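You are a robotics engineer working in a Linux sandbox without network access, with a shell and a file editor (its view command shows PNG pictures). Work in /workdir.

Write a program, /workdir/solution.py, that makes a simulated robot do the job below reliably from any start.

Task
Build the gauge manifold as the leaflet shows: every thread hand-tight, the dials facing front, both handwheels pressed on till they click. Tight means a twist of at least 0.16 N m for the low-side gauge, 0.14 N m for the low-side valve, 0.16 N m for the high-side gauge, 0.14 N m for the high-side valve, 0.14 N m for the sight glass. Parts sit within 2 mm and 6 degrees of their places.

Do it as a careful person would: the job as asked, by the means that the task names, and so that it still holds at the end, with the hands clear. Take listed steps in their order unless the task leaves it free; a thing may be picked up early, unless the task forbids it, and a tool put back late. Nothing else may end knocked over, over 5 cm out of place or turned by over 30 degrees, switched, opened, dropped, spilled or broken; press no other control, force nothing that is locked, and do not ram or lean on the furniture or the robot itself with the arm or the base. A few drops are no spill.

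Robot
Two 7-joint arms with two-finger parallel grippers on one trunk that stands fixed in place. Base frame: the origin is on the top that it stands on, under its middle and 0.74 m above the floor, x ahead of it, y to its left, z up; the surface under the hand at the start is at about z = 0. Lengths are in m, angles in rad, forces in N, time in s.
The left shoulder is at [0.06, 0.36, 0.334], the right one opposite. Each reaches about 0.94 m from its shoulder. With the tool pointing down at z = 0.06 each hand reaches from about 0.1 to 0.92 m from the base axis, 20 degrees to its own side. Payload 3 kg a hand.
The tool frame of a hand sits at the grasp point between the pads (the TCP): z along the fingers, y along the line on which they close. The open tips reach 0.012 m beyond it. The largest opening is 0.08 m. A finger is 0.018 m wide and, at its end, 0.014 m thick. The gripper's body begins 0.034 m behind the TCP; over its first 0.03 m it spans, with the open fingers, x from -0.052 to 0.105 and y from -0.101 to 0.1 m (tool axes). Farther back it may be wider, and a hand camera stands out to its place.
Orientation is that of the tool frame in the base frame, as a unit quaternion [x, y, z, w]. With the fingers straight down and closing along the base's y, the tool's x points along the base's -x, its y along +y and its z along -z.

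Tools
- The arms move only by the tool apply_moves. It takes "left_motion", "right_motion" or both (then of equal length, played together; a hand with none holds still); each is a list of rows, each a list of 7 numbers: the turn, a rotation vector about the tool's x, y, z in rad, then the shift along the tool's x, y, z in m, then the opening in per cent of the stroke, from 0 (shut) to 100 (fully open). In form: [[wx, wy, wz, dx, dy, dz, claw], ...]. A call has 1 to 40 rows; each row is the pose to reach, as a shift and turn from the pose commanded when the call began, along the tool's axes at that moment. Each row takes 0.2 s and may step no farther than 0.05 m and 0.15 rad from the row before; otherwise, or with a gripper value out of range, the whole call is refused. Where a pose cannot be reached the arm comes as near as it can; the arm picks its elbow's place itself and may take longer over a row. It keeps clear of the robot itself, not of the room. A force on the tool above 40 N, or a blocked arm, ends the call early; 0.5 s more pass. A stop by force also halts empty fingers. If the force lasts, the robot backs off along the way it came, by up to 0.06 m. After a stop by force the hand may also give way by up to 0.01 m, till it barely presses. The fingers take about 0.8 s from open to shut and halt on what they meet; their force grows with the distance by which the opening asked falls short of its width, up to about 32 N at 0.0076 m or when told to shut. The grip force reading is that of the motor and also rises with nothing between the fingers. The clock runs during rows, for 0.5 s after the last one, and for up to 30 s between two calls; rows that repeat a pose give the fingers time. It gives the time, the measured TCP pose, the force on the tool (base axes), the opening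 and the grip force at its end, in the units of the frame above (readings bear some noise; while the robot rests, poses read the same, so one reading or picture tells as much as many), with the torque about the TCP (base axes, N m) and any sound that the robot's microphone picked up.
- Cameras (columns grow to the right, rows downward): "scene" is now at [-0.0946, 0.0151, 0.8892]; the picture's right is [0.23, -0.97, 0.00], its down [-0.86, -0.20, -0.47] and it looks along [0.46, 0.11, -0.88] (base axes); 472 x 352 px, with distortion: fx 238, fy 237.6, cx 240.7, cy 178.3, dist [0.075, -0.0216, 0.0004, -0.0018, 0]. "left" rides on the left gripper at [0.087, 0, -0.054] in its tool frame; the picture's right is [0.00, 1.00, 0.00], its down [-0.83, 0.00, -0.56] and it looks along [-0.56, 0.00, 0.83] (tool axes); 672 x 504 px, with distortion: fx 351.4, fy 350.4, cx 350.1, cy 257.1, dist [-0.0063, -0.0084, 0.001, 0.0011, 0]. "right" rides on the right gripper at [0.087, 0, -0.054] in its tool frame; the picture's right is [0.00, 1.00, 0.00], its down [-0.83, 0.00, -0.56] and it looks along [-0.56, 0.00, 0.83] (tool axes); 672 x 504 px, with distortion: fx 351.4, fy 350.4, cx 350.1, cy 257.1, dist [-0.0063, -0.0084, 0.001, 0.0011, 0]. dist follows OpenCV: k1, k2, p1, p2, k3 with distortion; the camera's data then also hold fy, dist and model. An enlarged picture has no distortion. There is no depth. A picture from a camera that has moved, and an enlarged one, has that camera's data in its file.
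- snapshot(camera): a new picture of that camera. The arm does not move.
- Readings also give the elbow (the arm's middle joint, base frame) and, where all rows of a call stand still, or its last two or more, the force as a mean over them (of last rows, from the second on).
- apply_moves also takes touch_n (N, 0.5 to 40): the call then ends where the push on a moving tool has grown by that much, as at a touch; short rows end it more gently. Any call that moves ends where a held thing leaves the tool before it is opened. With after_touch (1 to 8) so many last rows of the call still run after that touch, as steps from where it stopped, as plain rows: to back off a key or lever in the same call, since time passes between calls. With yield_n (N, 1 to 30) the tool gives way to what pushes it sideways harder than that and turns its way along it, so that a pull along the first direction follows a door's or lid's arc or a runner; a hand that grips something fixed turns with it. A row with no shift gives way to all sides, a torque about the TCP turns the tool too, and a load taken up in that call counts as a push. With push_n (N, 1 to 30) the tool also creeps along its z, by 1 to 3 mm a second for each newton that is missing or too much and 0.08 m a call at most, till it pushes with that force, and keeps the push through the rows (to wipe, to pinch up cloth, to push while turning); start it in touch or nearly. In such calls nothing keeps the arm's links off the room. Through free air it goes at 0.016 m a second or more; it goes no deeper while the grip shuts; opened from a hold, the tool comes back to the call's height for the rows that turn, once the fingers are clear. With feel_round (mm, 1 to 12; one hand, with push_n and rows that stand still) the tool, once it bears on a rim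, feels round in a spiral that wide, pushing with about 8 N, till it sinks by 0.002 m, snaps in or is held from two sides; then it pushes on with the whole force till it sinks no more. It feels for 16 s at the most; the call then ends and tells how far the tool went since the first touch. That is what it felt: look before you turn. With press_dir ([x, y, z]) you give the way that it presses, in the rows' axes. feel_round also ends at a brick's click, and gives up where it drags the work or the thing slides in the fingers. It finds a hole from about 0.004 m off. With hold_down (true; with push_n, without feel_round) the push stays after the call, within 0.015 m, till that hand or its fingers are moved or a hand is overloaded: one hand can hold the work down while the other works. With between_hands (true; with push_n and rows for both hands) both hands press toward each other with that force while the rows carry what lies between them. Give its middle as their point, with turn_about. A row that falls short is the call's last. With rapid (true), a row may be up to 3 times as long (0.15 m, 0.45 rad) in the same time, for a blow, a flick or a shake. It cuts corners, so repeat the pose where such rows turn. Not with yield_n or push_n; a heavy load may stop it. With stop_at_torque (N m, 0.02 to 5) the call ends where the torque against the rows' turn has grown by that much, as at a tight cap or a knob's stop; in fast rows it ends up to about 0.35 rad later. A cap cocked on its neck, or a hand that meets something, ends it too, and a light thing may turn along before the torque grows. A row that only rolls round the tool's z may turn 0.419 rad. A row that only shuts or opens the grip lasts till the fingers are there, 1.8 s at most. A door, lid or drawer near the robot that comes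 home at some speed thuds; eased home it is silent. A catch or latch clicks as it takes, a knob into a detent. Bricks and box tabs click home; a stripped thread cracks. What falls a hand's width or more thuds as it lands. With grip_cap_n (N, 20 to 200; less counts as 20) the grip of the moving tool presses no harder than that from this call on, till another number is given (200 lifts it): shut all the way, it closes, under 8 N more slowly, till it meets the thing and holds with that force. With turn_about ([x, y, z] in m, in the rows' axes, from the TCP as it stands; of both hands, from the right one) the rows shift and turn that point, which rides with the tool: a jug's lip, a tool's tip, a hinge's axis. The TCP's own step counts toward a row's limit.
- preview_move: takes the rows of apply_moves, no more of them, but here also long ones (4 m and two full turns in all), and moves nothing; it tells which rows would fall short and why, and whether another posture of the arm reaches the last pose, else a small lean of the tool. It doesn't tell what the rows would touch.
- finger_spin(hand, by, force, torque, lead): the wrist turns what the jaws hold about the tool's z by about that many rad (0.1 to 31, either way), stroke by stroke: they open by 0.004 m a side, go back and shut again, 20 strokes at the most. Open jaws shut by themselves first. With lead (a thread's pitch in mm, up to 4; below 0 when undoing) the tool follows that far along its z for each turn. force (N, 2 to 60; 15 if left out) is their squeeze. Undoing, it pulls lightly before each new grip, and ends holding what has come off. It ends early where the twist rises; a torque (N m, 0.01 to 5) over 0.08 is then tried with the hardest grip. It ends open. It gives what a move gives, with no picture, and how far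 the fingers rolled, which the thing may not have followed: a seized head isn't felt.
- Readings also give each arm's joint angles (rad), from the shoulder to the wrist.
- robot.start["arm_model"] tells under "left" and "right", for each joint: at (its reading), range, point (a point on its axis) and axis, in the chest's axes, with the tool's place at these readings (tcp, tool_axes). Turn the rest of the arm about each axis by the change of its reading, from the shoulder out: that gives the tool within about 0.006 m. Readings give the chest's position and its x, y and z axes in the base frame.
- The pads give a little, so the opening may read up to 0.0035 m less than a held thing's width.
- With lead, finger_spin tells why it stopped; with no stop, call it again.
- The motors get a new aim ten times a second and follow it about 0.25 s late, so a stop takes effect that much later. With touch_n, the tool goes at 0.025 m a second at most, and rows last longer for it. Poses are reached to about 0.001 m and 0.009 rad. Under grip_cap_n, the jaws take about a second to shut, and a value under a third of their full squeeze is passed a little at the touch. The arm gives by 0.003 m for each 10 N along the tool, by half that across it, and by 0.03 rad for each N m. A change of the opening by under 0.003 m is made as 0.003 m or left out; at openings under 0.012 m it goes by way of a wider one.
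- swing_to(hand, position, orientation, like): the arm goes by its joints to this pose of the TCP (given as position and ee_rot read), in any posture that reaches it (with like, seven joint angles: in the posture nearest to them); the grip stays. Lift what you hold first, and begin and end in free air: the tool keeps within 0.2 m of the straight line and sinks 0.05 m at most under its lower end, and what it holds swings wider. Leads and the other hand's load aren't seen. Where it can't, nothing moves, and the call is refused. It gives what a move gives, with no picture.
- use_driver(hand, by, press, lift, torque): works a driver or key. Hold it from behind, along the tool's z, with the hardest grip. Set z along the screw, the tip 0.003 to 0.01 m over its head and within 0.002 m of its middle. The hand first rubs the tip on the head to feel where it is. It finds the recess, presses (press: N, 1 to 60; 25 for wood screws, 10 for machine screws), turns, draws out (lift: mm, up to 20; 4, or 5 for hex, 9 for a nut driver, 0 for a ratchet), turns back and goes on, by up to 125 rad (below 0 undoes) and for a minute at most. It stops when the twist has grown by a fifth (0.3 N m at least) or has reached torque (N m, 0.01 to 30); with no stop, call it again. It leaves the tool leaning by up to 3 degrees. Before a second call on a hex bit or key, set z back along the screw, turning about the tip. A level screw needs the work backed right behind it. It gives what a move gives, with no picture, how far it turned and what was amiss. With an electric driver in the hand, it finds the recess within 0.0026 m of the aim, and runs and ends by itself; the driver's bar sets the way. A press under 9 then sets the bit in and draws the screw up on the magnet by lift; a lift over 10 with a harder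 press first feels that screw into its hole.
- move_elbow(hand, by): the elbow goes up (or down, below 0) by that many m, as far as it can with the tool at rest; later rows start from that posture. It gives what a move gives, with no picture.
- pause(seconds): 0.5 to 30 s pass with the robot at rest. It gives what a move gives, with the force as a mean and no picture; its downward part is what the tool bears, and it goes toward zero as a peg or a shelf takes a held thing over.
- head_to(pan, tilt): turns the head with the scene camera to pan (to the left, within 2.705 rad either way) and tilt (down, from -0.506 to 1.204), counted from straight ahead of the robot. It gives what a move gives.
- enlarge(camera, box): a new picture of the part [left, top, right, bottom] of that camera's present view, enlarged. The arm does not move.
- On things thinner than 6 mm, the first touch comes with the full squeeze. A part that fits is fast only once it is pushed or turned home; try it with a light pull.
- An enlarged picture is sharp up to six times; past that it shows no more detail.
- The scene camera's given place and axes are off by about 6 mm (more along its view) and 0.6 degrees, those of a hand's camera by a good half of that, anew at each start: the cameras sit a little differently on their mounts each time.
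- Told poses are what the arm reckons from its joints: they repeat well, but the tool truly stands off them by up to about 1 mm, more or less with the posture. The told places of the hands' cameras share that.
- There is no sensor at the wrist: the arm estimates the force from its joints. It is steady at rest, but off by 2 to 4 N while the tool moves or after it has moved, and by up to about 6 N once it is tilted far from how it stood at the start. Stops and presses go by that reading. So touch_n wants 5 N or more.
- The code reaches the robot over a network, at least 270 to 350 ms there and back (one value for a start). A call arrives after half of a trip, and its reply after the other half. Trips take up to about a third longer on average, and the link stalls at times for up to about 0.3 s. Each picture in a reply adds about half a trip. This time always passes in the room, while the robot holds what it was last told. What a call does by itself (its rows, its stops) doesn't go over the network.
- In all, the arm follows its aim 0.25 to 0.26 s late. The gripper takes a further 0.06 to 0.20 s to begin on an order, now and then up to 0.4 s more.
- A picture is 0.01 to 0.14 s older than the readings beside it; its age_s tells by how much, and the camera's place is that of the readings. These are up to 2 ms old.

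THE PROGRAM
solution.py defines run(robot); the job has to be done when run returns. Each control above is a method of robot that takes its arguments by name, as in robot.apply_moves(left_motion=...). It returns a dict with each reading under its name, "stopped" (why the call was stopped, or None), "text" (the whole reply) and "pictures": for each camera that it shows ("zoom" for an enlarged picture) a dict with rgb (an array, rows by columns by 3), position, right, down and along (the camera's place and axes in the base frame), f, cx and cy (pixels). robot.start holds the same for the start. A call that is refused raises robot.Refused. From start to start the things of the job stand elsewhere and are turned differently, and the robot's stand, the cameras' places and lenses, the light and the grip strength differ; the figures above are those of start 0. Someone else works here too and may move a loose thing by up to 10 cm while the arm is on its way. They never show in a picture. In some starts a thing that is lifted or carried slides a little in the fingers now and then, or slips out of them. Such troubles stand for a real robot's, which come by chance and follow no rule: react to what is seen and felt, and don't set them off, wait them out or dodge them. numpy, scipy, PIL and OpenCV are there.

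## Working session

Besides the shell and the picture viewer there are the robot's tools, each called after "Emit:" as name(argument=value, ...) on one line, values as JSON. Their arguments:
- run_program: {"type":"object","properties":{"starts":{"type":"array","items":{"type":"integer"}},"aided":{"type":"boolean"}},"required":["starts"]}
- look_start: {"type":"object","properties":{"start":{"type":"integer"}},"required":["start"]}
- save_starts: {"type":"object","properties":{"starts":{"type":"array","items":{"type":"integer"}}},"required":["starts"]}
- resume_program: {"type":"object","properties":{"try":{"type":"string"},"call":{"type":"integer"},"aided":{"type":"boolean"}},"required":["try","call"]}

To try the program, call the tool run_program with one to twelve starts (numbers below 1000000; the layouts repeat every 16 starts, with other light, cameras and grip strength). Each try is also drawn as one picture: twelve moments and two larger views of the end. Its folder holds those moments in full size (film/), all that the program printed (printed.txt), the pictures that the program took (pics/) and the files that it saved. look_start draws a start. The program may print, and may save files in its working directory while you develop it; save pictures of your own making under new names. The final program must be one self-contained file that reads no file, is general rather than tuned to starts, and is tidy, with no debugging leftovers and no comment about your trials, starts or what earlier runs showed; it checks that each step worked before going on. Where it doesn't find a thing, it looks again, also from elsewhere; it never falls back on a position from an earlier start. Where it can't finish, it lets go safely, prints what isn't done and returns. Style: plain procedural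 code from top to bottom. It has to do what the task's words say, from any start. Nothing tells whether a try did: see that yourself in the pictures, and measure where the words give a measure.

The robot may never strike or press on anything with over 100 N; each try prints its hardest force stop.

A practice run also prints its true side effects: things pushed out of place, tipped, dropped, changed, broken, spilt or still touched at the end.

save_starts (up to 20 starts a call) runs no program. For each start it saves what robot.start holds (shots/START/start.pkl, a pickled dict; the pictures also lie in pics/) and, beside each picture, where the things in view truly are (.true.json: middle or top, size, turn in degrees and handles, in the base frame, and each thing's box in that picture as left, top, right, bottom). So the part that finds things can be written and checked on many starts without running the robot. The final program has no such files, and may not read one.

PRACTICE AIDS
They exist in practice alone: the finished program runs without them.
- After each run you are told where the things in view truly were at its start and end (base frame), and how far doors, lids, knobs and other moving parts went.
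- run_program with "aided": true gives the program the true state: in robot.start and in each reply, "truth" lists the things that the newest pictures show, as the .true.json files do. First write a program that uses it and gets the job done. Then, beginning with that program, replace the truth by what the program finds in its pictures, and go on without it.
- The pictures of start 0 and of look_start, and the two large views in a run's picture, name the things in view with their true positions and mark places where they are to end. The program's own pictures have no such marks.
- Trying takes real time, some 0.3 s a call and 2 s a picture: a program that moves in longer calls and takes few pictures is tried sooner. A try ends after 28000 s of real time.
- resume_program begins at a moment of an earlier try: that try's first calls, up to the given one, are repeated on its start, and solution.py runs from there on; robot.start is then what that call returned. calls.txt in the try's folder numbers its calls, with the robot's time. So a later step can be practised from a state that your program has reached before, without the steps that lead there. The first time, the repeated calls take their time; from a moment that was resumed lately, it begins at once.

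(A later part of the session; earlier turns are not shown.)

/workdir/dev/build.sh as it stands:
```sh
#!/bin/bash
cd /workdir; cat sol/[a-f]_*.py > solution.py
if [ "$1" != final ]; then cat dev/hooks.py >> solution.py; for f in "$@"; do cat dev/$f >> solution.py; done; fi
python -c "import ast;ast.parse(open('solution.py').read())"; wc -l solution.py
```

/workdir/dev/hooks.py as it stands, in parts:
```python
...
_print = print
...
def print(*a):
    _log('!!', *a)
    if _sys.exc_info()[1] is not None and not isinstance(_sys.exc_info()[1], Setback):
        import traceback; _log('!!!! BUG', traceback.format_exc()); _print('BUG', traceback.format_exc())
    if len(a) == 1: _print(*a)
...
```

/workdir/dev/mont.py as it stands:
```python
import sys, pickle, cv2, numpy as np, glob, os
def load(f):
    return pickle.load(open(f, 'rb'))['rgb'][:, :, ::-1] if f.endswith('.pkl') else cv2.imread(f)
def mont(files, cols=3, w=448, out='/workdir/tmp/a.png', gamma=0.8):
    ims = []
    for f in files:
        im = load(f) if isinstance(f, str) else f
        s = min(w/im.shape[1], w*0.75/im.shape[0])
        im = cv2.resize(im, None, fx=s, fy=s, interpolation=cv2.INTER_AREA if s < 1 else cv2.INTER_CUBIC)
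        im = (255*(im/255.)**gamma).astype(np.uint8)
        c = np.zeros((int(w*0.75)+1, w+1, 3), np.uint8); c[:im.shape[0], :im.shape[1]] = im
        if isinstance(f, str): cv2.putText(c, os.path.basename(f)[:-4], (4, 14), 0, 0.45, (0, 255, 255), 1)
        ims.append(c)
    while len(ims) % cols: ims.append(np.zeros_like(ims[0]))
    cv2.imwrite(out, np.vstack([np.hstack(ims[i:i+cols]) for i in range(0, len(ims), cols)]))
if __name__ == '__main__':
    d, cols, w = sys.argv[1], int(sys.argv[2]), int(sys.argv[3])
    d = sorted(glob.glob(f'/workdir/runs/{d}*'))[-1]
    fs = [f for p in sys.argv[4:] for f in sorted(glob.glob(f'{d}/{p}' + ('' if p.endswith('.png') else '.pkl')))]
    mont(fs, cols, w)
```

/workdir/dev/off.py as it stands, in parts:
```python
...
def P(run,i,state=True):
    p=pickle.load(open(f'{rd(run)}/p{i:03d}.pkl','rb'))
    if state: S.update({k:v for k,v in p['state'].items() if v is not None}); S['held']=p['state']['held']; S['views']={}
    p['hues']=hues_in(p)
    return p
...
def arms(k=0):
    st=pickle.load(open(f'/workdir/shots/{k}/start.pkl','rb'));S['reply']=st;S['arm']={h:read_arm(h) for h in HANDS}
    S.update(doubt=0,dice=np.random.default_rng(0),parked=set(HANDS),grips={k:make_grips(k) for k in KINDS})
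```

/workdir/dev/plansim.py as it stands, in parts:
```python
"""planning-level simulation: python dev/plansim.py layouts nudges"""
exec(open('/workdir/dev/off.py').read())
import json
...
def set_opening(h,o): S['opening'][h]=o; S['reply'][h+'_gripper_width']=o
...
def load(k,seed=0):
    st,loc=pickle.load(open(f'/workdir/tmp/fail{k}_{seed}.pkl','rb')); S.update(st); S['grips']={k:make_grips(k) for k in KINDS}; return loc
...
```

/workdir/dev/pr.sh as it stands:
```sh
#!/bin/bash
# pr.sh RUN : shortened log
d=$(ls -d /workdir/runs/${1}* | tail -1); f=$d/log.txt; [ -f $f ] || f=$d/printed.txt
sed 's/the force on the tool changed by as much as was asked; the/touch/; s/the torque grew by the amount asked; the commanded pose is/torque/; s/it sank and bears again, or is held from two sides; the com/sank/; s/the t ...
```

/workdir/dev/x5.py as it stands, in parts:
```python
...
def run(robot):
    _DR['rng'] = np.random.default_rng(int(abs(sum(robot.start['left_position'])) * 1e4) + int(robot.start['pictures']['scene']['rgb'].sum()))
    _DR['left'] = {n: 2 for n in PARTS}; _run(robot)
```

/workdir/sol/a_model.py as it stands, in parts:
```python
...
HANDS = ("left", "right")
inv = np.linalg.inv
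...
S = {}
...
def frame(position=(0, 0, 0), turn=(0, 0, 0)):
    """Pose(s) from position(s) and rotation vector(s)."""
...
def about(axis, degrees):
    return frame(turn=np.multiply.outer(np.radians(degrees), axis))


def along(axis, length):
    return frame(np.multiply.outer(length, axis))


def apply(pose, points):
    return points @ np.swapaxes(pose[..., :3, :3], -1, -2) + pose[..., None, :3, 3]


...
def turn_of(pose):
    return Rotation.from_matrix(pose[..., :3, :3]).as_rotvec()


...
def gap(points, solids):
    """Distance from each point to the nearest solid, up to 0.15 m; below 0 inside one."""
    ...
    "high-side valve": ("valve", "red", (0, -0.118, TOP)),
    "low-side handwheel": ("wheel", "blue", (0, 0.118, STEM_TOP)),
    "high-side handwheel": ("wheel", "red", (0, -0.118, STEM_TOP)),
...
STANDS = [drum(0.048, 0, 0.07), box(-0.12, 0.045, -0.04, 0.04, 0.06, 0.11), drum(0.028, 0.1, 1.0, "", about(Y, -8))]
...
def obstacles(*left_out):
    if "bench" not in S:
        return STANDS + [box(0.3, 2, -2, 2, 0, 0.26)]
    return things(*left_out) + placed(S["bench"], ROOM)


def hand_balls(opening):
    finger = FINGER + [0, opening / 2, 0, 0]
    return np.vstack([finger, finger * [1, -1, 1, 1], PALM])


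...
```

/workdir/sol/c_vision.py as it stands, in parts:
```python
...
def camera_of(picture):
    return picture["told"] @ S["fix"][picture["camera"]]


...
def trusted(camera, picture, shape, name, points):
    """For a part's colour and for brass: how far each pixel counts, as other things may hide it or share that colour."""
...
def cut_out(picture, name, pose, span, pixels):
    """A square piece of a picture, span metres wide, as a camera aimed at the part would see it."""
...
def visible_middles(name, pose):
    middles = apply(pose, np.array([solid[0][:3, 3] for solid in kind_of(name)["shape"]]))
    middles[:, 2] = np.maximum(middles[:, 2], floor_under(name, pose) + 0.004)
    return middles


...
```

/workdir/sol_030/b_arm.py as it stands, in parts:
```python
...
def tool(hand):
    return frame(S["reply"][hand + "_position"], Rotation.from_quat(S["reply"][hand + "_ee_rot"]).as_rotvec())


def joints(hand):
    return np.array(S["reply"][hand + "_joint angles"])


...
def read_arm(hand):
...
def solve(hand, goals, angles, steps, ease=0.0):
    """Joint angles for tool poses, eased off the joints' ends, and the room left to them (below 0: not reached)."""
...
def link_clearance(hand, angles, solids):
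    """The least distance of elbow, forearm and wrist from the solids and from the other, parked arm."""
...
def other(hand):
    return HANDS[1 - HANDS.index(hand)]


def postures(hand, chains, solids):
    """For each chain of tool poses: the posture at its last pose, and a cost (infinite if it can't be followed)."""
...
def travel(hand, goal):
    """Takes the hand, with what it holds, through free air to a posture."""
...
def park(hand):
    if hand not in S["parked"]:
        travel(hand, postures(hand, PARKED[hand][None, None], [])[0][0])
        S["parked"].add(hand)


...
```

View /workdir/tmp/a.png

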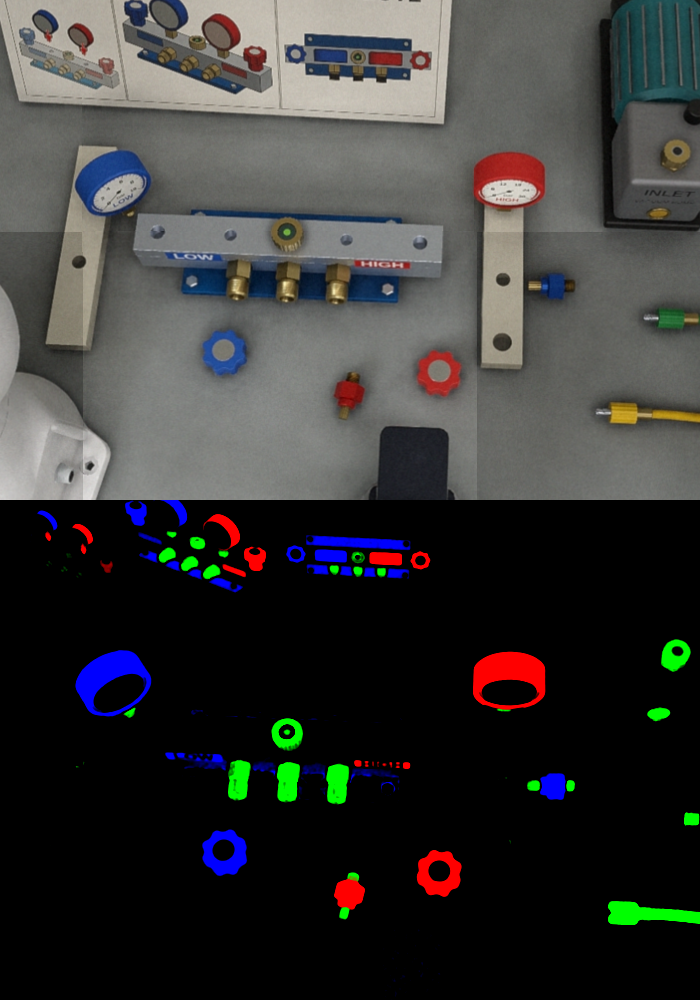

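```bash
cd /workdir && cat > tmp/q.py <<'E'
exec(open('/workdir/dev/off.py').read())
p=P('031_start43',38)
c=camera_of(p); print(c[:3,3], p['told'][:3,3])
n='low-side handwheel'; pose=frame((0.156,0.173,0))
pc=cut_out(p,n,pose,0.06,80)
all_=things(n)
import builtins
for i,s in enumerate(all_):
    things=lambda *a:[s]
    t=trusted(pc['camera'],pc,(80,80),n,visible_middles(n,pose))
    if t.mean()<0.99: print(i,len(all_),s[0][:3,3],s[1],t.mean())
for k in sorted(glob.glob('/workdir/shots/*/start.pkl')):
    st=pickle.load(open(k,'rb')); pos=np.array(st['pictures']['scene']['position']); print(k.split('/')[-2],pos,gap(pos[None],STANDS[2:3]), st['head pan, tilt'] if 'head pan, tilt' in st else '')
E
python tmp/q.py
```

```text
[-0.1068  0.003   0.8859] [-0.1045  0.0026  0.88  ]
24 41 [-0.0765  0.      0.5446] [0.028 0.028 0.45 ] 0.0
0 [-0.0946  0.0151  0.8892] [0.0057] [0.227, 1.082]
1 [-0.098   0.0115  0.8856] [0.0006] [0.183, 1.136]
10 [-0.0998 -0.0109  0.8841] [-0.0014] [-0.178, 1.161]
11 [-0.1044  0.0039  0.8801] [-0.0085] [0.068, 1.229]
12 [-0.0961  0.0016  0.8863] [0.0002] [0.026, 1.124]
13 [-0.1002 -0.0016  0.883 ] [-0.0043] [-0.026, 1.178]
14 [-0.0906 -0.0021  0.8914] [0.0064] [-0.031, 1.049]
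15 [-0.096   0.0139  0.8877] [0.0037] [0.215, 1.103]
2 [-0.0973 -0.0002  0.8853] [-0.0011] [-0.002, 1.14]
3 [-0.0954  0.0169  0.8889] [0.0058] [0.257, 1.086]
4 [-0.0951 -0.0023  0.8771] [-0.] [-0.035, 1.154]
5 [-0.097  -0.0022  0.8856] [-0.0007] [-0.033, 1.136]
6 [-0.0938  0.0142  0.8896] [0.006] [0.211, 1.073]
7 [-0.0953  0.0095  0.8876] [0.0027] [0.147, 1.105]
8 [-0.096   0.0207  0.8893] [0.0074] [0.312, 1.079]
9 [-0.1104  0.0301  0.8817] [0.0049] [0.545, 1.201]
```

```bash
cd /workdir && dev/pr.sh 031_start32 170 | grep -v "glance\|^ \|plan_over\|lower_into\|stop_at_torque\|finger_spin\|SWING" | sed -n 1,200p
```

```text
[7s #8] find_leaflet [0.431 0.123 0. ] 1.0
[7s #8] take_stock p1
[61s #31] align_cameras misfit 0.20 bench [0.2549 0.12 0. ] yaw -0.02 scene [ 1.1 -0.3 0.1 -7.3 4.8 -1.7] right [ 3. 0.3 4.4 -2.6 2. -1.5] left [ 1. 2.7 1.7 -3.2 3.3 -0.1
[61s #31] find_leaflet [0.4219 0.1139 0. ] 2.0
[61s #31] take_stock p1
[61s #31] plan sight glass left cost 1.6 lean 20/20 across 0.028 open 0.043 gc 0.1 goal [ 0.1748 -0.075 0.011 ] 0
[61s #31] plan sight glass left cost 1.6 lean 20/20 across 0.028 open 0.043 gc 0.1 goal [ 0.1748 -0.075 0.011 ] 0
[61s #31] plan low valve right cost 1.9 lean 0/0 across 0.024 open 0.039 gc 0.1 goal [0.3831 0.0854 0.011 ] 90
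[61s #31] plan low valve right cost 1.9 lean 0/0 across 0.024 open 0.039 gc 0.1 goal [0.3831 0.0854 0.011 ] 90
[61s #31] plan high valve right cost 1.4 lean 10/10 across 0.024 open 0.039 gc 0.1 goal [0.3681 0.0104 0.011 ] 90
[61s #31] plan high valve right cost 1.4 lean 10/10 across 0.024 open 0.039 gc 0.1 goal [0.3681 0.0104 0.011 ] 90
[61s #31] plan low wheel right cost 2.2 lean 20/20 across 0.037 open 0.052 gc 0.1 goal [0.3649 0.0749 0. ] 0
[61s #31] plan low wheel right cost 2.1 lean 20/20 across 0.037 open 0.052 gc 0.1 goal [0.3649 0.0749 0. ] 0
[61s #31] plan high wheel right cost 1.6 lean 10/10 across 0.037 open 0.052 gc 0.1 goal [ 0.3499 -0.0001 0. ] 0
[61s #31] plan high wheel right cost 1.4 lean 20/20 across 0.037 open 0.052 gc 0.1 goal [0.3649 0.0749 0. ] 0
[61s #31] plan low gauge left cost 6.3 lean 10/10 across 0.063 open 0.080 gc 0.4 goal [0.3571 0.5001 0.0132] 90
[61s #31] plan low gauge left cost 6.2 lean 10/10 across 0.063 open 0.080 gc 0.4 goal [0.373 0.5048 0.0132] 90
[61s #31] plan high gauge left cost 5.7 lean 20/20 across 0.063 open 0.080 gc 1.4 goal [0.4031 0.5798 0.0132] 90
[61s #31] plan high gauge right cost 5.3 lean 20/20 across 0.063 open 0.080 gc 1.4 goal [0.1399 0.076 0.0132] 90
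[93s #39] measure sight glass p11 scores [0.9 0.89] at [ 0.2569 -0.1921 0.0122] tilt 0 ERR [ 0.9 -0.1 1.2] ttilt 0 tyaw -19.0 yaw -12
[93s #39] plan sight glass left cost 2.2 lean 20/20 across 0.028 open 0.043 gc 0.1 goal [0.2549 0.12 0.041 ] 0
[112s #47] pick_up sight glass p12 scores [0.95 0.9 0.86] w 0.0267
[123s #51] stop {'touch_n': 6} touch z 0.0677 w 0.0267 F [1.0, -1.2, -0.6]
[134s #52] stop {'push_n': 8, 'feel_round': 4} sank z 0.0624 w 0.0265 F [0.5, 0.1, 1.4]
[218s #90] screw_in sight glass turned 3.00
[218s #90] install sight glass DONE
[225s #94] measure low valve p18 scores [0.95 0.94] at [0.3489 0.1229 0.0113] tilt 89 ERR [-0.1 -0.1 0.3] ttilt 90 tyaw -58.0 yaw -63
[225s #94] plan low valve right cost 1.8 lean 1/0 across 0.024 open 0.039 gc 0.1 goal [0.3831 0.0854 0.011 ] 90
[225s #94] plan low valve left cost 7.0 lean 9/10 across 0.024 open 0.039 gc 0.1 goal [ 0.2658 -0.15 0.011 ] 90
[255s #104] pick_up low valve p19 scores [0.95 0.95 0.94] w 0.0242
[255s #104] DROP low valve after lift at [0.0821 0.0207 0.0812]
[258s #106] !! low valve - dropped on purpose
[265s #114] take_stock p20
[279s #119] measure low valve p22 scores [0.94 0.94] at [0.3483 0.1225 0.0107] tilt 89 ERR [ 0.3 -0.5 -0.3] ttilt 90 tyaw -59.0 yaw -62
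[279s #119] plan low valve right cost 2.3 lean 1/0 across 0.024 open 0.039 gc 0.1 goal [0.3859 0.0749 0.011 ] 90
[279s #119] plan low valve left cost 8.0 lean 9/10 across 0.024 open 0.039 gc 0.1 goal [ 0.2658 -0.15 0.011 ] 90
[312s #130] pick_up low valve p23 scores [0.94 0.94 0.94] w 0.0242
[332s #140] measure low valve p26 scores [0.94 0.94] at [ 0.2433 -0.1498 0.0114] tilt 90 ERR [-0.7 0.2 0.4] ttilt 90 tyaw -180.0 yaw 179
[332s #140] plan low valve left cost 4.7 lean 40/50 across 0.024 open 0.039 gc 0.1 goal [0.255 0.238 0.04 ] 0
[344s #146] stop {'touch_n': 15} the held thing left the tool; the commanded pose is now the z 0.0403 w 0.0 F [-0.5, -1.3, -2.0]
[346s #147] !! low valve - it slipped out of the fingers
[353s #156] take_stock p28
[366s #161] measure low valve p30 scores [0.94 0.95] at [ 0.244 -0.1485 0.0127] tilt 89 ERR [0. 0.5 1.7] ttilt 90 tyaw 178.0 yaw 175
[366s #161] plan low valve left cost 5.3 lean 39/50 across 0.024 open 0.039 gc 0.7 goal [0.255 0.238 0.04 ] 0
[384s #169] pick_up low valve p31 scores [0.91 0.94 0.91] w 0.0239
[392s #172] DROP low valve over the place at [-0.012 0.1252 0.1255]
[396s #174] !! low valve - dropped on purpose
[402s #182] take_stock p32
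[419s #187] measure low valve p34 scores [0. 0.] at [0.2546 0.2439 0.0152] tilt 20 ERR [ 13.6 -3.1 -51.8] ttilt 0 tyaw -52.0 yaw -11
[452s #201] measure low valve p38 scores [0. 0.] at [0.2198 0.1206 0.0145] tilt 0 ERR [ -21.2 -126.4 -52.5] ttilt 0 tyaw -52.0 yaw 3
[483s #215] measure low valve p42 scores [0.92 0.78] at [0.2411 0.2468 0.0681] tilt 0 ERR [ 0.1 -0.2 1.1] ttilt 0 tyaw -52.0 yaw -161
[483s #215] plan low valve right cost 1.5 lean 10/10 across 0.024 open 0.039 gc 0.1 goal [0.255 0.238 0.04 ] 0
[498s #222] pick_up low valve p43 scores [0.91 0.93 0.78] w 0.0212
[505s #226] stop {'touch_n': 6} touch z 0.0645 w 0.0212 F [0.9, 0.8, 0.4]
[589s #265] screw_in low valve turned 2.98
[589s #265] install low valve DONE
[597s #270] measure high valve p49 scores [0.92 0.92] at [0.1058 0.1471 0.0113] tilt 90 ERR [-0.2 -0.9 0.3] ttilt 90 tyaw -44.0 yaw -47
[597s #270] plan high valve right cost 3.0 lean 40/50 across 0.024 open 0.039 gc 0.1 goal [0.2549 0.002 0.04 ] 0
[612s #277] pick_up high valve p50 scores [0.87 0.92 0.91] w 0.0244
[612s #277] REFUSED swing_to was refused: it found no way there; nothing moved from [1.267 0.342 0.141 2.381 1.566 0.527 0.691] [0.1065 0.1465 0.0862] to [ 0.7713 0.4105 
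[621s #280] DROP high valve over the place at [-0.0003 -0.1178 0.0797]
[625s #282] !! high valve - dropped on purpose
[631s #290] take_stock p51
[651s #297] measure high valve p54 scores [0.25 0. ] at [ 0.2472 0.0629 -0.0015] tilt 75 ERR [ -7.8 60.9 -60.5] ttilt 0 tyaw 45.0 yaw 100
[676s #308] measure high valve p58 scores [0. 0.] at [ 0.2645 -0.0124 0.0163] tilt 36 ERR [ 9.5 -14.4 -42.7] ttilt 0 tyaw 45.0 yaw -45
[707s #321] measure high valve p62 scores [0.95 0.9 ] at [0.255 0.0017 0.0601] tilt 0 ERR [ 0. -0.3 1.1] ttilt 0 tyaw 45.0 yaw -12
[792s #356] screw_in high valve turned 2.99
[792s #356] install high valve DONE
[799s #360] measure low wheel p65 scores [0.83 0.93] at [0.129 0.2197 0.0077] tilt 0 ERR [ 0. 0.7 -0.3] ttilt 0 tyaw -48.0 yaw -26
[799s #360] plan low wheel right cost 1.6 lean 20/20 across 0.037 open 0.052 gc 0.1 goal [0.255 0.238 0.071] 0
[816s #368] pick_up low wheel p66 scores [0.91 0.83 0.93] w 0.0373
[820s #370] DROP low wheel over the place at [-0.0103 0.1048 0.1516]
[824s #372] !! low wheel - dropped on purpose
[828s #380] take_stock p67
[840s #385] measure low wheel p69 scores [0.94 0.93] at [0.1149 0.2521 0.0085] tilt 0 ERR [-0.1 0.1 0.5] ttilt 0 tyaw -88.0 yaw -7
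[840s #385] plan low wheel right cost 2.5 lean 30/30 across 0.037 open 0.052 gc 0.1 goal [0.255 0.238 0.071] 0
[851s #390] !! low wheel - the hand met something on its way to it
[861s #395] measure low wheel p72 scores [0.87 0.93] at [0.1145 0.2524 0.0083] tilt 0 ERR [-0.5 0.4 0.3] ttilt 0 tyaw -88.0 yaw 9
[861s #395] plan low wheel right cost 3.4 lean 30/30 across 0.037 open 0.052 gc 0.1 goal [0.255 0.238 0.071] 0
[871s #399] !! low wheel - the hand met something on its way to it
[880s #404] measure low wheel p75 scores [0.87 0.93] at [0.1147 0.2525 0.0081] tilt 0 ERR [-0.3 0.5 0.1] ttilt 0 tyaw -88.0 yaw -26
[880s #404] plan low wheel right cost 3.3 lean 30/30 across 0.037 open 0.052 gc 0.9 goal [0.255 0.238 0.071] 0
[889s #408] !! low wheel - the hand met something on its way to it
[900s #413] measure low wheel p78 scores [0.93 0.93] at [0.1147 0.2521 0.0083] tilt 0 ERR [-0.3 0.1 0.3] ttilt 0 tyaw -88.0 yaw -6
[900s #413] plan low wheel right cost 4.6 lean 30/30 across 0.037 open 0.052 gc 0.1 goal [0.255 0.238 0.071] 0
[913s #418] !! low wheel - the hand met something on its way to it
[923s #423] measure low wheel p81 scores [0.94 0.93] at [0.1146 0.2525 0.0081] tilt 0 ERR [-0.4 0.5 0.1] ttilt 0 tyaw -88.0 yaw -12
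[923s #423] plan low wheel right cost 5.1 lean 30/30 across 0.037 open 0.045 gc 1.5 goal [0.255 0.238 0.071] 0
[933s #427] !! low wheel - the hand met something on its way to it
[941s #432] measure low wheel p84 scores [0.94 0.93] at [0.1148 0.2521 0.0083] tilt 0 ERR [-0.2 0.1 0.3] ttilt 0 tyaw -88.0 yaw -6
[941s #432] plan low wheel right cost 4.7 lean 30/30 across 0.037 open 0.052 gc 0.1 goal [0.255 0.238 0.071] 0
[954s #437] !! low wheel - the hand met something on its way to it
[965s #442] measure low wheel p87 scores [0.94 0.93] at [0.1149 0.2521 0.0083] tilt 0 ERR [-0.1 0.1 0.3] ttilt 0 tyaw -88.0 yaw -6
[965s #442] plan low wheel right cost 5.9 lean 30/30 across 0.037 open 0.045 gc 1.5 goal [0.255 0.238 0.071] 0
[978s #447] !! low wheel - the hand met something on its way to it
[988s #452] measure low wheel p90 scores [0.93 0.87] at [0.1147 0.2522 0.0081] tilt 0 ERR [-0.3 0.2 0.1] ttilt 0 tyaw -88.0 yaw -9
[988s #452] plan low wheel right cost 7.5 lean 30/30 across 0.037 open 0.052 gc 0.9 goal [0.255 0.238 0.071] 0
[1000s #457] !! low wheel - the hand met something on its way to it
[1012s #463] measure low wheel p93 scores [0.94 0.89] at [0.115 0.2523 0.0084] tilt 0 ERR [-0. 0.3 0.4] ttilt 0 tyaw -88.0 yaw 7
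[1012s #463] plan low wheel right cost 5.1 lean 30/30 across 0.037 open 0.052 gc 0.1 goal [0.255 0.238 0.071] 0
[1026s #468] !! low wheel - the hand met something on its way to it
[1038s #473] measure low wheel p96 scores [0.87 0.93] at [0.1151 0.2522 0.0084] tilt 0 ERR [0.1 0.2 0.4] ttilt 0 tyaw -88.0 yaw 5
[1038s #473] plan low wheel right cost 5.2 lean 30/30 across 0.037 open 0.052 gc 0.9 goal [0.255 0.238 0.071] 0
[1046s #477] !! low wheel - the hand met something on its way to it
[1058s #482] measure low wheel p99 scores [0.87 0.92] at [0.1151 0.2521 0.0084] tilt 0 ERR [0.1 0.1 0.4] ttilt 0 tyaw -88.0 yaw 8
[1058s #482] plan low wheel right cost 5.1 lean 30/30 across 0.037 open 0.052 gc 0.1 goal [0.255 0.238 0.071] 0
[1069s #487] !! low wheel - the hand met something on its way to it
[1079s #491] !! Not done: low wheel, high handwheel, low gauge, high gauge
```

```bash
cd /workdir && cat > tmp/q.py <<'E'
exec(open('/workdir/dev/off.py').read())
arms(0)
for i in (66,70,73,76,79,82,85,88,91,94):
    p=P('031_start32',i); t=p['tools']['right']; g=t@along(Z,0.06)
    b=hand_balls(0.052); d=gap(apply(g,b[:,:3]),STANDS)-b[:,3]
    q=solve('right',g[None],p['q']['right'][None],20)[0]
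    print(i,g[:3,3],g[:3,2].round(2),g[:3,0].round(2),'hand-stand',d.min().round(3),b[d.argmin()],'link',link_clearance('right',q,STANDS).round(3),q.round(2), p['q']['left'].round(2))
E
python tmp/q.py; sed -n 386,392p runs/031_start32/calls.txt; ls runs/031_start32/film
```

```text
66 [0.1317 0.2195 0.0142] [-0.33  0.09 -0.94] [-0.9   0.26  0.34] hand-stand 0.019 [ 0.089  0.    -0.066  0.025] link [0.049] [[0.97 0.72 0.42 2.06 0.2  0.42 1.39]] [-0.18 -0.71  0.04  1.77  0.03  2.08 -0.13]
70 [0.1167 0.2486 0.0149] [-0.19  0.46 -0.87] [ 0.34 -0.8  -0.5 ] hand-stand 0.022 [-0.046  0.011 -0.052  0.009] link [0.038] [[ 0.94  0.82  0.59  2.13  0.6  -0.18 -1.31]] [-0.18 -0.71  0.04  1.77  0.03  2.08 -0.13]
73 [0.1166 0.249  0.0144] [-0.24  0.44 -0.87] [ 0.41 -0.76 -0.5 ] hand-stand 0.022 [-0.046  0.    -0.052  0.009] link [0.036] [[ 0.85  0.85  0.51  2.15 -0.34 -0.11 -0.59]] [-0.18 -0.71  0.04  1.77  0.03  2.08 -0.13]
76 [0.1147 0.2502 0.0195] [-0.03  0.5  -0.87] [ 0.05 -0.86 -0.5 ] hand-stand 0.017 [-0.046  0.011 -0.052  0.009] link [0.059] [[ 0.63  0.96  0.72  1.96 -1.95  0.27  1.23]] [-0.18 -0.71  0.04  1.77  0.03  2.08 -0.13]
79 [0.1148 0.2487 0.0143] [-0.04  0.5  -0.87] [ 0.06 -0.86 -0.5 ] hand-stand 0.018 [-0.046  0.011 -0.052  0.009] link [0.061] [[ 0.61  0.99  0.73  1.96 -1.97  0.28  1.22]] [-0.18 -0.71  0.04  1.77  0.03  2.08 -0.13]
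82 [0.116  0.2508 0.0194] [-0.24  0.45 -0.86] [ 0.41 -0.76 -0.51] hand-stand 0.02 [-0.046  0.    -0.052  0.009] link [0.047] [[ 0.9   0.82  0.61  2.13  0.55 -0.12 -1.36]] [-0.18 -0.71  0.04  1.77  0.03  2.08 -0.13]
85 [0.115  0.2487 0.0149] [-0.03  0.5  -0.87] [ 0.05 -0.86 -0.5 ] hand-stand 0.018 [-0.046  0.011 -0.052  0.009] link [0.061] [[ 0.61  0.98  0.73  1.96 -1.97  0.28  1.23]] [-0.18 -0.71  0.04  1.77  0.03  2.08 -0.13]
88 [0.1152 0.2502 0.0198] [-0.03  0.5  -0.86] [ 0.06 -0.86 -0.5 ] hand-stand 0.017 [-0.046  0.011 -0.052  0.009] link [0.06] [[ 0.62  0.96  0.72  1.96 -1.96  0.27  1.23]] [-0.17 -0.71  0.04  1.77  0.03  2.08 -0.13]
91 [0.1151 0.2504 0.0192] [-0.18  0.47 -0.87] [ 0.3  -0.81 -0.5 ] hand-stand 0.019 [-0.046  0.011 -0.052  0.009] link [0.063] [[ 0.92  0.85  0.35  1.98 -1.36 -0.12  0.56]] [-0.17 -0.71  0.04  1.77  0.03  2.08 -0.13]
94 [0.1155 0.249  0.0146] [-0.06  0.5  -0.86] [ 0.11 -0.86 -0.5 ] hand-stand 0.019 [-0.046  0.011 -0.052  0.009] link [0.062] [[ 0.64  0.97  0.69  1.95 -1.94  0.23  1.16]] [-0.17 -0.71  0.04  1.77  0.03  2.08 -0.13]
386 843.7 s apply_moves
387 845.2 s swing_to
388 847.7 s swing_to
389 848.0 s enlarge
390 851.3 s apply_moves
391 854.6 s apply_moves
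392 856.7 s swing_to
00_0s.png
01_42s.png
02_87s.png
03_142s.png
04_203s.png
05_265s.png
06_363s.png
07_447s.png
08_620s.png
09_857s.png
10_951s.png
11_1079s.png
```

```bash
cd /workdir && for s in 35 39; do echo == $s; dev/pr.sh 031_start$s 150 | grep  "!!\|plan_push\|DONE\|DROP\|BUG\|REFUSED\|limit"; done
```

```text
== 35
[116s #44] DROP sight glass over the place at [-0.1593 -0.1287 0.1033]
[120s #46] !! sight glass - dropped on purpose
[179s #69] DROP sight glass over the place at [0.127 0.4045 0.0912]
[183s #71] !! sight glass - dropped on purpose
[329s #142] install sight glass DONE
[363s #156] DROP low valve over the place at [-0.1726 -0.0754 0.1007]
[367s #158] !! low valve - dropped on purpose
[403s #178] DROP low valve after lift at [-0.1734 -0.0749 0.0818]
[406s #180] !! low valve - dropped on purpose
[626s #301] install low valve DONE
[660s #314] DROP high valve over the place at [-0.1854 -0.1385 0.051 ]
[663s #316] !! high valve - dropped on purpose
[716s #342] DROP high valve over the place at [ 0.0004 -0.1178 0.0799]
[719s #344] !! high valve - dropped on purpose
[855s #411] install high valve DONE
[892s #427] DROP low wheel over the place at [-0.0001 0.1559 0.1675]
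[895s #429] !! low wheel - dropped on purpose
[926s #449] DROP low wheel after lift at [-0.0971 0.0331 0.0713]
[929s #451] !! low wheel - dropped on purpose
[993s #486] install low wheel DONE
[1015s #498] DROP high wheel over the place at [ 0.0003 -0.1179 0.111 ]
[1019s #500] !! high wheel - dropped on purpose
[1090s #538] !! high wheel - it is not to be found
[1135s #561] !! high wheel - it slipped out of the fingers
[1210s #585] DROP high wheel after lift at [ 0.0025 -0.0773 0.1331]
[1214s #587] !! high wheel - dropped on purpose
[1356s #644] install high wheel DONE
[1400s #661] DROP low gauge over the place at [-0.0349 0.0533 0.1095]
[1404s #663] !! low gauge - dropped on purpose
[1435s #679] REFUSED swing_to was refused: it found no way there; nothing moved from [-0.161 -0.709 0.031 1.77 0.026 2.079 -0.122] [0.3 0.3799 0.6802]
[1456s #688] !! low gauge - it slipped out of the fingers
[1513s #717] REFUSED swing_to was refused: it found no way there; nothing moved from [ 0.377 -0.044 -0.049 2.772 2.677 -0.372 1.173] [0.3047 0.3505 0.
[1520s #721] DROP low gauge over the place at [0.0545 0.1952 0.0496]
[1524s #723] !! low gauge - dropped on purpose
[1575s #745] !! low gauge - it slipped out of the fingers
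[1619s #770] !! low gauge - it slipped out of the fingers
[1679s #793] !! low gauge - it slipped out of the fingers
[1724s #817] REFUSED swing_to was refused: it found no way there; nothing moved from [ 0.937 0.117 0.115 2.665 -0.288 1.019 -0.026] [0.2276 0.1348 0.0
[1867s #885] install low gauge DONE
[1902s #899] DROP high gauge after lift at [ 0.0491 -0.1557 0.0828]
[1906s #901] !! high gauge - dropped on purpose
[1940s #921] DROP high gauge after lift at [ 0.0427 -0.1481 0.0777]
[1944s #923] !! high gauge - dropped on purpose
[2185s #1031] install high gauge DONE
[2196s #1033] !! The gauge manifold is built.
== 39
[192s #83] install sight glass DONE
[226s #99] DROP low valve over the place at [0.0004 0.1184 0.0797]
[230s #101] !! low valve - dropped on purpose
[280s #125] !! low valve - it could not be lifted
[308s #139] DROP low valve over the place at [-0.0004 0.1181 0.0797]
[312s #141] !! low valve - dropped on purpose
[433s #193] install low valve DONE
[471s #205] !! high valve - the fingers did not close on it as they should
[504s #221] DROP high valve over the place at [-0.0097 -0.1089 0.1105]
[508s #223] !! high valve - dropped on purpose
[527s #236] plan_push high valve left cost 5.2 lean 9 from [ 0.2827 -0.085 0.0188] by [ 0.0374 -0.0017]
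[611s #261] DROP high gauge over the place at [0.0548 0.1949 0.0496]
[615s #263] !! high valve - dropped on purpose
[624s #268] plan_push high valve left cost 3.6 lean 16 from [ 0.3114 -0.0955 0.019 ] by [0.0775 0.0109]
[675s #287] DROP high valve over the place at [-0.0004 -0.1181 0.0801]
[679s #289] !! high valve - dropped on purpose
[859s #368] install high valve DONE
[894s #384] DROP low wheel over the place at [-0.0472 0.1071 0.1791]
[897s #386] !! low wheel - dropped on purpose
[936s #406] DROP low wheel after lift at [-0.0937 0.1533 0.0697]
[940s #408] !! low wheel - dropped on purpose
[1008s #443] install low wheel DONE
[1038s #455] DROP high wheel over the place at [ 0.0006 -0.1188 0.1113]
[1041s #457] !! high wheel - dropped on purpose
[1151s #498] DROP high wheel over the place at [ 0.0003 -0.1178 0.1109]
[1155s #500] !! high wheel - dropped on purpose
[1289s #553] install high wheel DONE
[1333s #564] !! low gauge - the hand met something on its way to it
[1372s #573] !! low gauge - the hand met something on its way to it
[1432s #591] !! low gauge - it has shifted too far in the fingers
[1432s #591] DROP low gauge after lift at [ 0.0447 -0.2131 0.055 ]
[1437s #593] !! low gauge - dropped on purpose
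[1476s #614] REFUSED swing_to was refused: it found no way there; nothing moved from [ 0.641 0.34 -0.227 2.328 -1.412 0.271 0.826] [ 0.5458 -0.1257 0.
[1513s #633] REFUSED swing_to was refused: it found no way there; nothing moved from [-0.935 0.621 1.531 2.489 -0.89 1.019 -3.17 ] [ 0.4109 -0.1235 0.
[1524s #637] DROP low gauge over the place at [0.0132 0.0891 0.103 ]
[1528s #639] !! low gauge - dropped on purpose
[1708s #726] install low gauge DONE
[1735s #736] !! high gauge - it could not be lifted
[1913s #813] install high gauge DONE
[1922s #815] !! The gauge manifold is built.
```

```bash
cd /workdir && cat > dev/x6.py <<'E'

def run(robot):
    start = robot.start
    S.clear()
    S.update(robot=robot, reply=start, lens=start["pictures"], at={}, views={}, turned={}, done=set(), parked=set(),
             held=None, clicked=False, doubt=0, dice=np.random.default_rng(0), opening=dict.fromkeys(HANDS, 0.08))
    S["arm"] = {hand: read_arm(hand) for hand in HANDS}
    for h in HANDS: park(h)
    S['bench'] = frame((0.255, 0.12, 0)); S['leaflet'] = frame((0.42, 0.12, 0))
    rng = np.random.default_rng(1); out = []
    for hand in HANDS:
        park(other(hand))
        for k in range(8):
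            while True:
                t = frame((rng.uniform(0.2, 0.26), rng.uniform(-0.15, 0.25), 0.2)) @ about(Z, rng.uniform(0, 360)) @ about(Y, 180 + rng.uniform(-20, 20))
                q, c = postures(hand, t[None, None], obstacles())
                if c[0] < 1.2: break
            set_opening(hand, [0.04, 0.08][k % 2]); travel(hand, q[0]); here = tool(hand)
            for j in range(14):
                tgt = np.array([(0.06, 0.36), (0.06, -0.36), (0, 0), (0.06, 0.36)][j % 4]) + rng.normal(0, 0.02, 2)
                ang = rng.uniform(-1.3, 1.3) - 0.7 * np.sign(tgt[1]) * (abs(tgt[1]) > 0.1)
                way = np.array([np.cos(ang), np.sin(ang), 0])
                R = frame(turn=rng.normal(0, 0.3, 3) * (1, 1, 2))[:3, :3] @ here[:3, :3]
                rows, poses = [], []
                z = rng.uniform(0.015, 0.06)
                for d in np.linspace(0.26, 0.02, 31):
                    g = np.eye(4); g[:3, :3] = R; g[:3, 3] = np.r_[tgt, z] + d * way
                    ch = inv(here) @ g; poses.append(g); rows.append(np.r_[turn_of(ch), ch[:3, 3], 100 * S['opening'][hand] / 0.08].tolist())
                try: txt = robot.preview_move(**{hand + '_motion': rows})['text']
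                except robot.Refused as e: txt = 'REFUSED ' + str(e)
                out.append(dict(hand=hand, q=joints(hand), here=here, poses=np.array(poses), txt=txt, opening=S['opening'][hand]))
                if len(out) < 8: _print(txt)
    _pk.dump((out, S['arm']), open('prev.pkl', 'wb'))
    set_opening('right', 0.08); park('right')
E
dev/build.sh x6.py
```

```text
1736 solution.py
```

Emit:
run_program(starts=[32], aided=true)

```text
start 32: the program ran to its end; ended at 169 s after 268 calls; force stops 0; side effects: none; picture: runs/032_start32/film.png
truly, at the start (base frame, m): sight glass middle [0.256, -0.192, 0.011], turned -19.0 degrees; low-side valve middle [0.349, 0.123, 0.011], turned -58.0 degrees; high-side valve middle [0.106, 0.148, 0.011], turned -44.0 degrees; low-side handwheel middle [0.129, 0.219, 0.008], turned -48.0 degrees; high-side handwheel middle [0.145, 0.016, 0.008], turned 65.0 degrees; low-side gauge middle [0.389, 0.4, 0.013], turned 67.0 degrees; high-side gauge middle [0.323, -0.028, 0.013], turned -110.0 degrees; leaflet middle [0.518, 0.118, 0.133], turned -88.0 degrees; hose chart middle [0.539, -0.5, 0.133], turned -90.0 degrees; blue coupling middle [0.252, -0.313, 0.008], turned -173.0 degrees; green coupling middle [0.207, -0.228, 0.008], turned -173.0 degrees
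truly, at the end (base frame, m): sight glass middle [0.256, -0.192, 0.011], turned -19.0 degrees; low-side valve middle [0.349, 0.123, 0.011], turned -58.0 degrees; high-side valve middle [0.106, 0.148, 0.011], turned -44.0 degrees; low-side handwheel middle [0.129, 0.219, 0.008], turned -48.0 degrees; high-side handwheel middle [0.145, 0.016, 0.008], turned 65.0 degrees; low-side gauge middle [0.389, 0.4, 0.013], turned 67.0 degrees; high-side gauge middle [0.323, -0.028, 0.013], turned -110.0 degrees
left hand would fall short: row 1, 2, 3, 4, 8, 9, 10, 11, 12, 13, 14, 15, 16, 17, 18, 19, 20, 21, 22, 23, 24, 25, 26, 27, 28, 29, 30, 31 (row 1: joint 4 at its end (1 is at the shoulder); short by 0.192 m and 0.14 rad; no clear posture reaches the last pose from here)
left hand would fall short: row 10, 11, 12, 13, 14, 15, 16, 17, 18, 19, 20, 21, 22, 23, 24, 25, 26, 27, 28, 29, 30, 31 (row 10: the arm would meet the robot's body; short by 0.005 m and 0.0 rad; no clear posture reaches the last pose from here)
left hand would fall short: row 1, 2, 3, 4, 5, 6, 7, 8, 9, 10, 11, 12, 13, 14, 15, 16, 17, 18, 19, 20, 21, 22, 23, 24, 25, 26, 27, 28, 29, 30, 31 (row 1: joint 4 at its end (1 is at the shoulder); short by 0.224 m and 0.436 rad; no clear posture reaches the last pose from here)
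left hand would fall short: row 18, 19, 20, 21, 22, 23, 24, 25, 26, 27, 28, 29, 30, 31 (row 18: the arm would meet the robot's body; short by 0.01 m and 0.0 rad; no clear posture reaches the last pose from here)
left hand would fall short: row 1, 2, 3, 4, 5, 6, 7, 8, 9, 10, 11, 12, 13, 14, 15, 16, 17, 18, 19, 20, 21, 22, 23, 24, 25, 26, 27, 28, 29, 30, 31 (row 1: the arm would meet the robot's body; short by 0.159 m and 0.297 rad; no clear posture reaches the last pose from here)
left hand would fall short: row 5, 6, 7, 8, 9, 10, 11, 12, 13, 14, 15, 16, 17, 18, 19, 20, 21, 22, 23, 24, 25, 26, 27, 28, 29, 30, 31 (row 5: the arm would meet the robot's body; short by 0.009 m and 0.0 rad; no clear posture reaches the last pose from here)
left hand would fall short: row 24, 25, 26, 27, 28, 29, 30, 31 (row 24: the arm would meet the robot's body; short by 0.006 m and 0.0 rad; no clear posture reaches the last pose from here)
```

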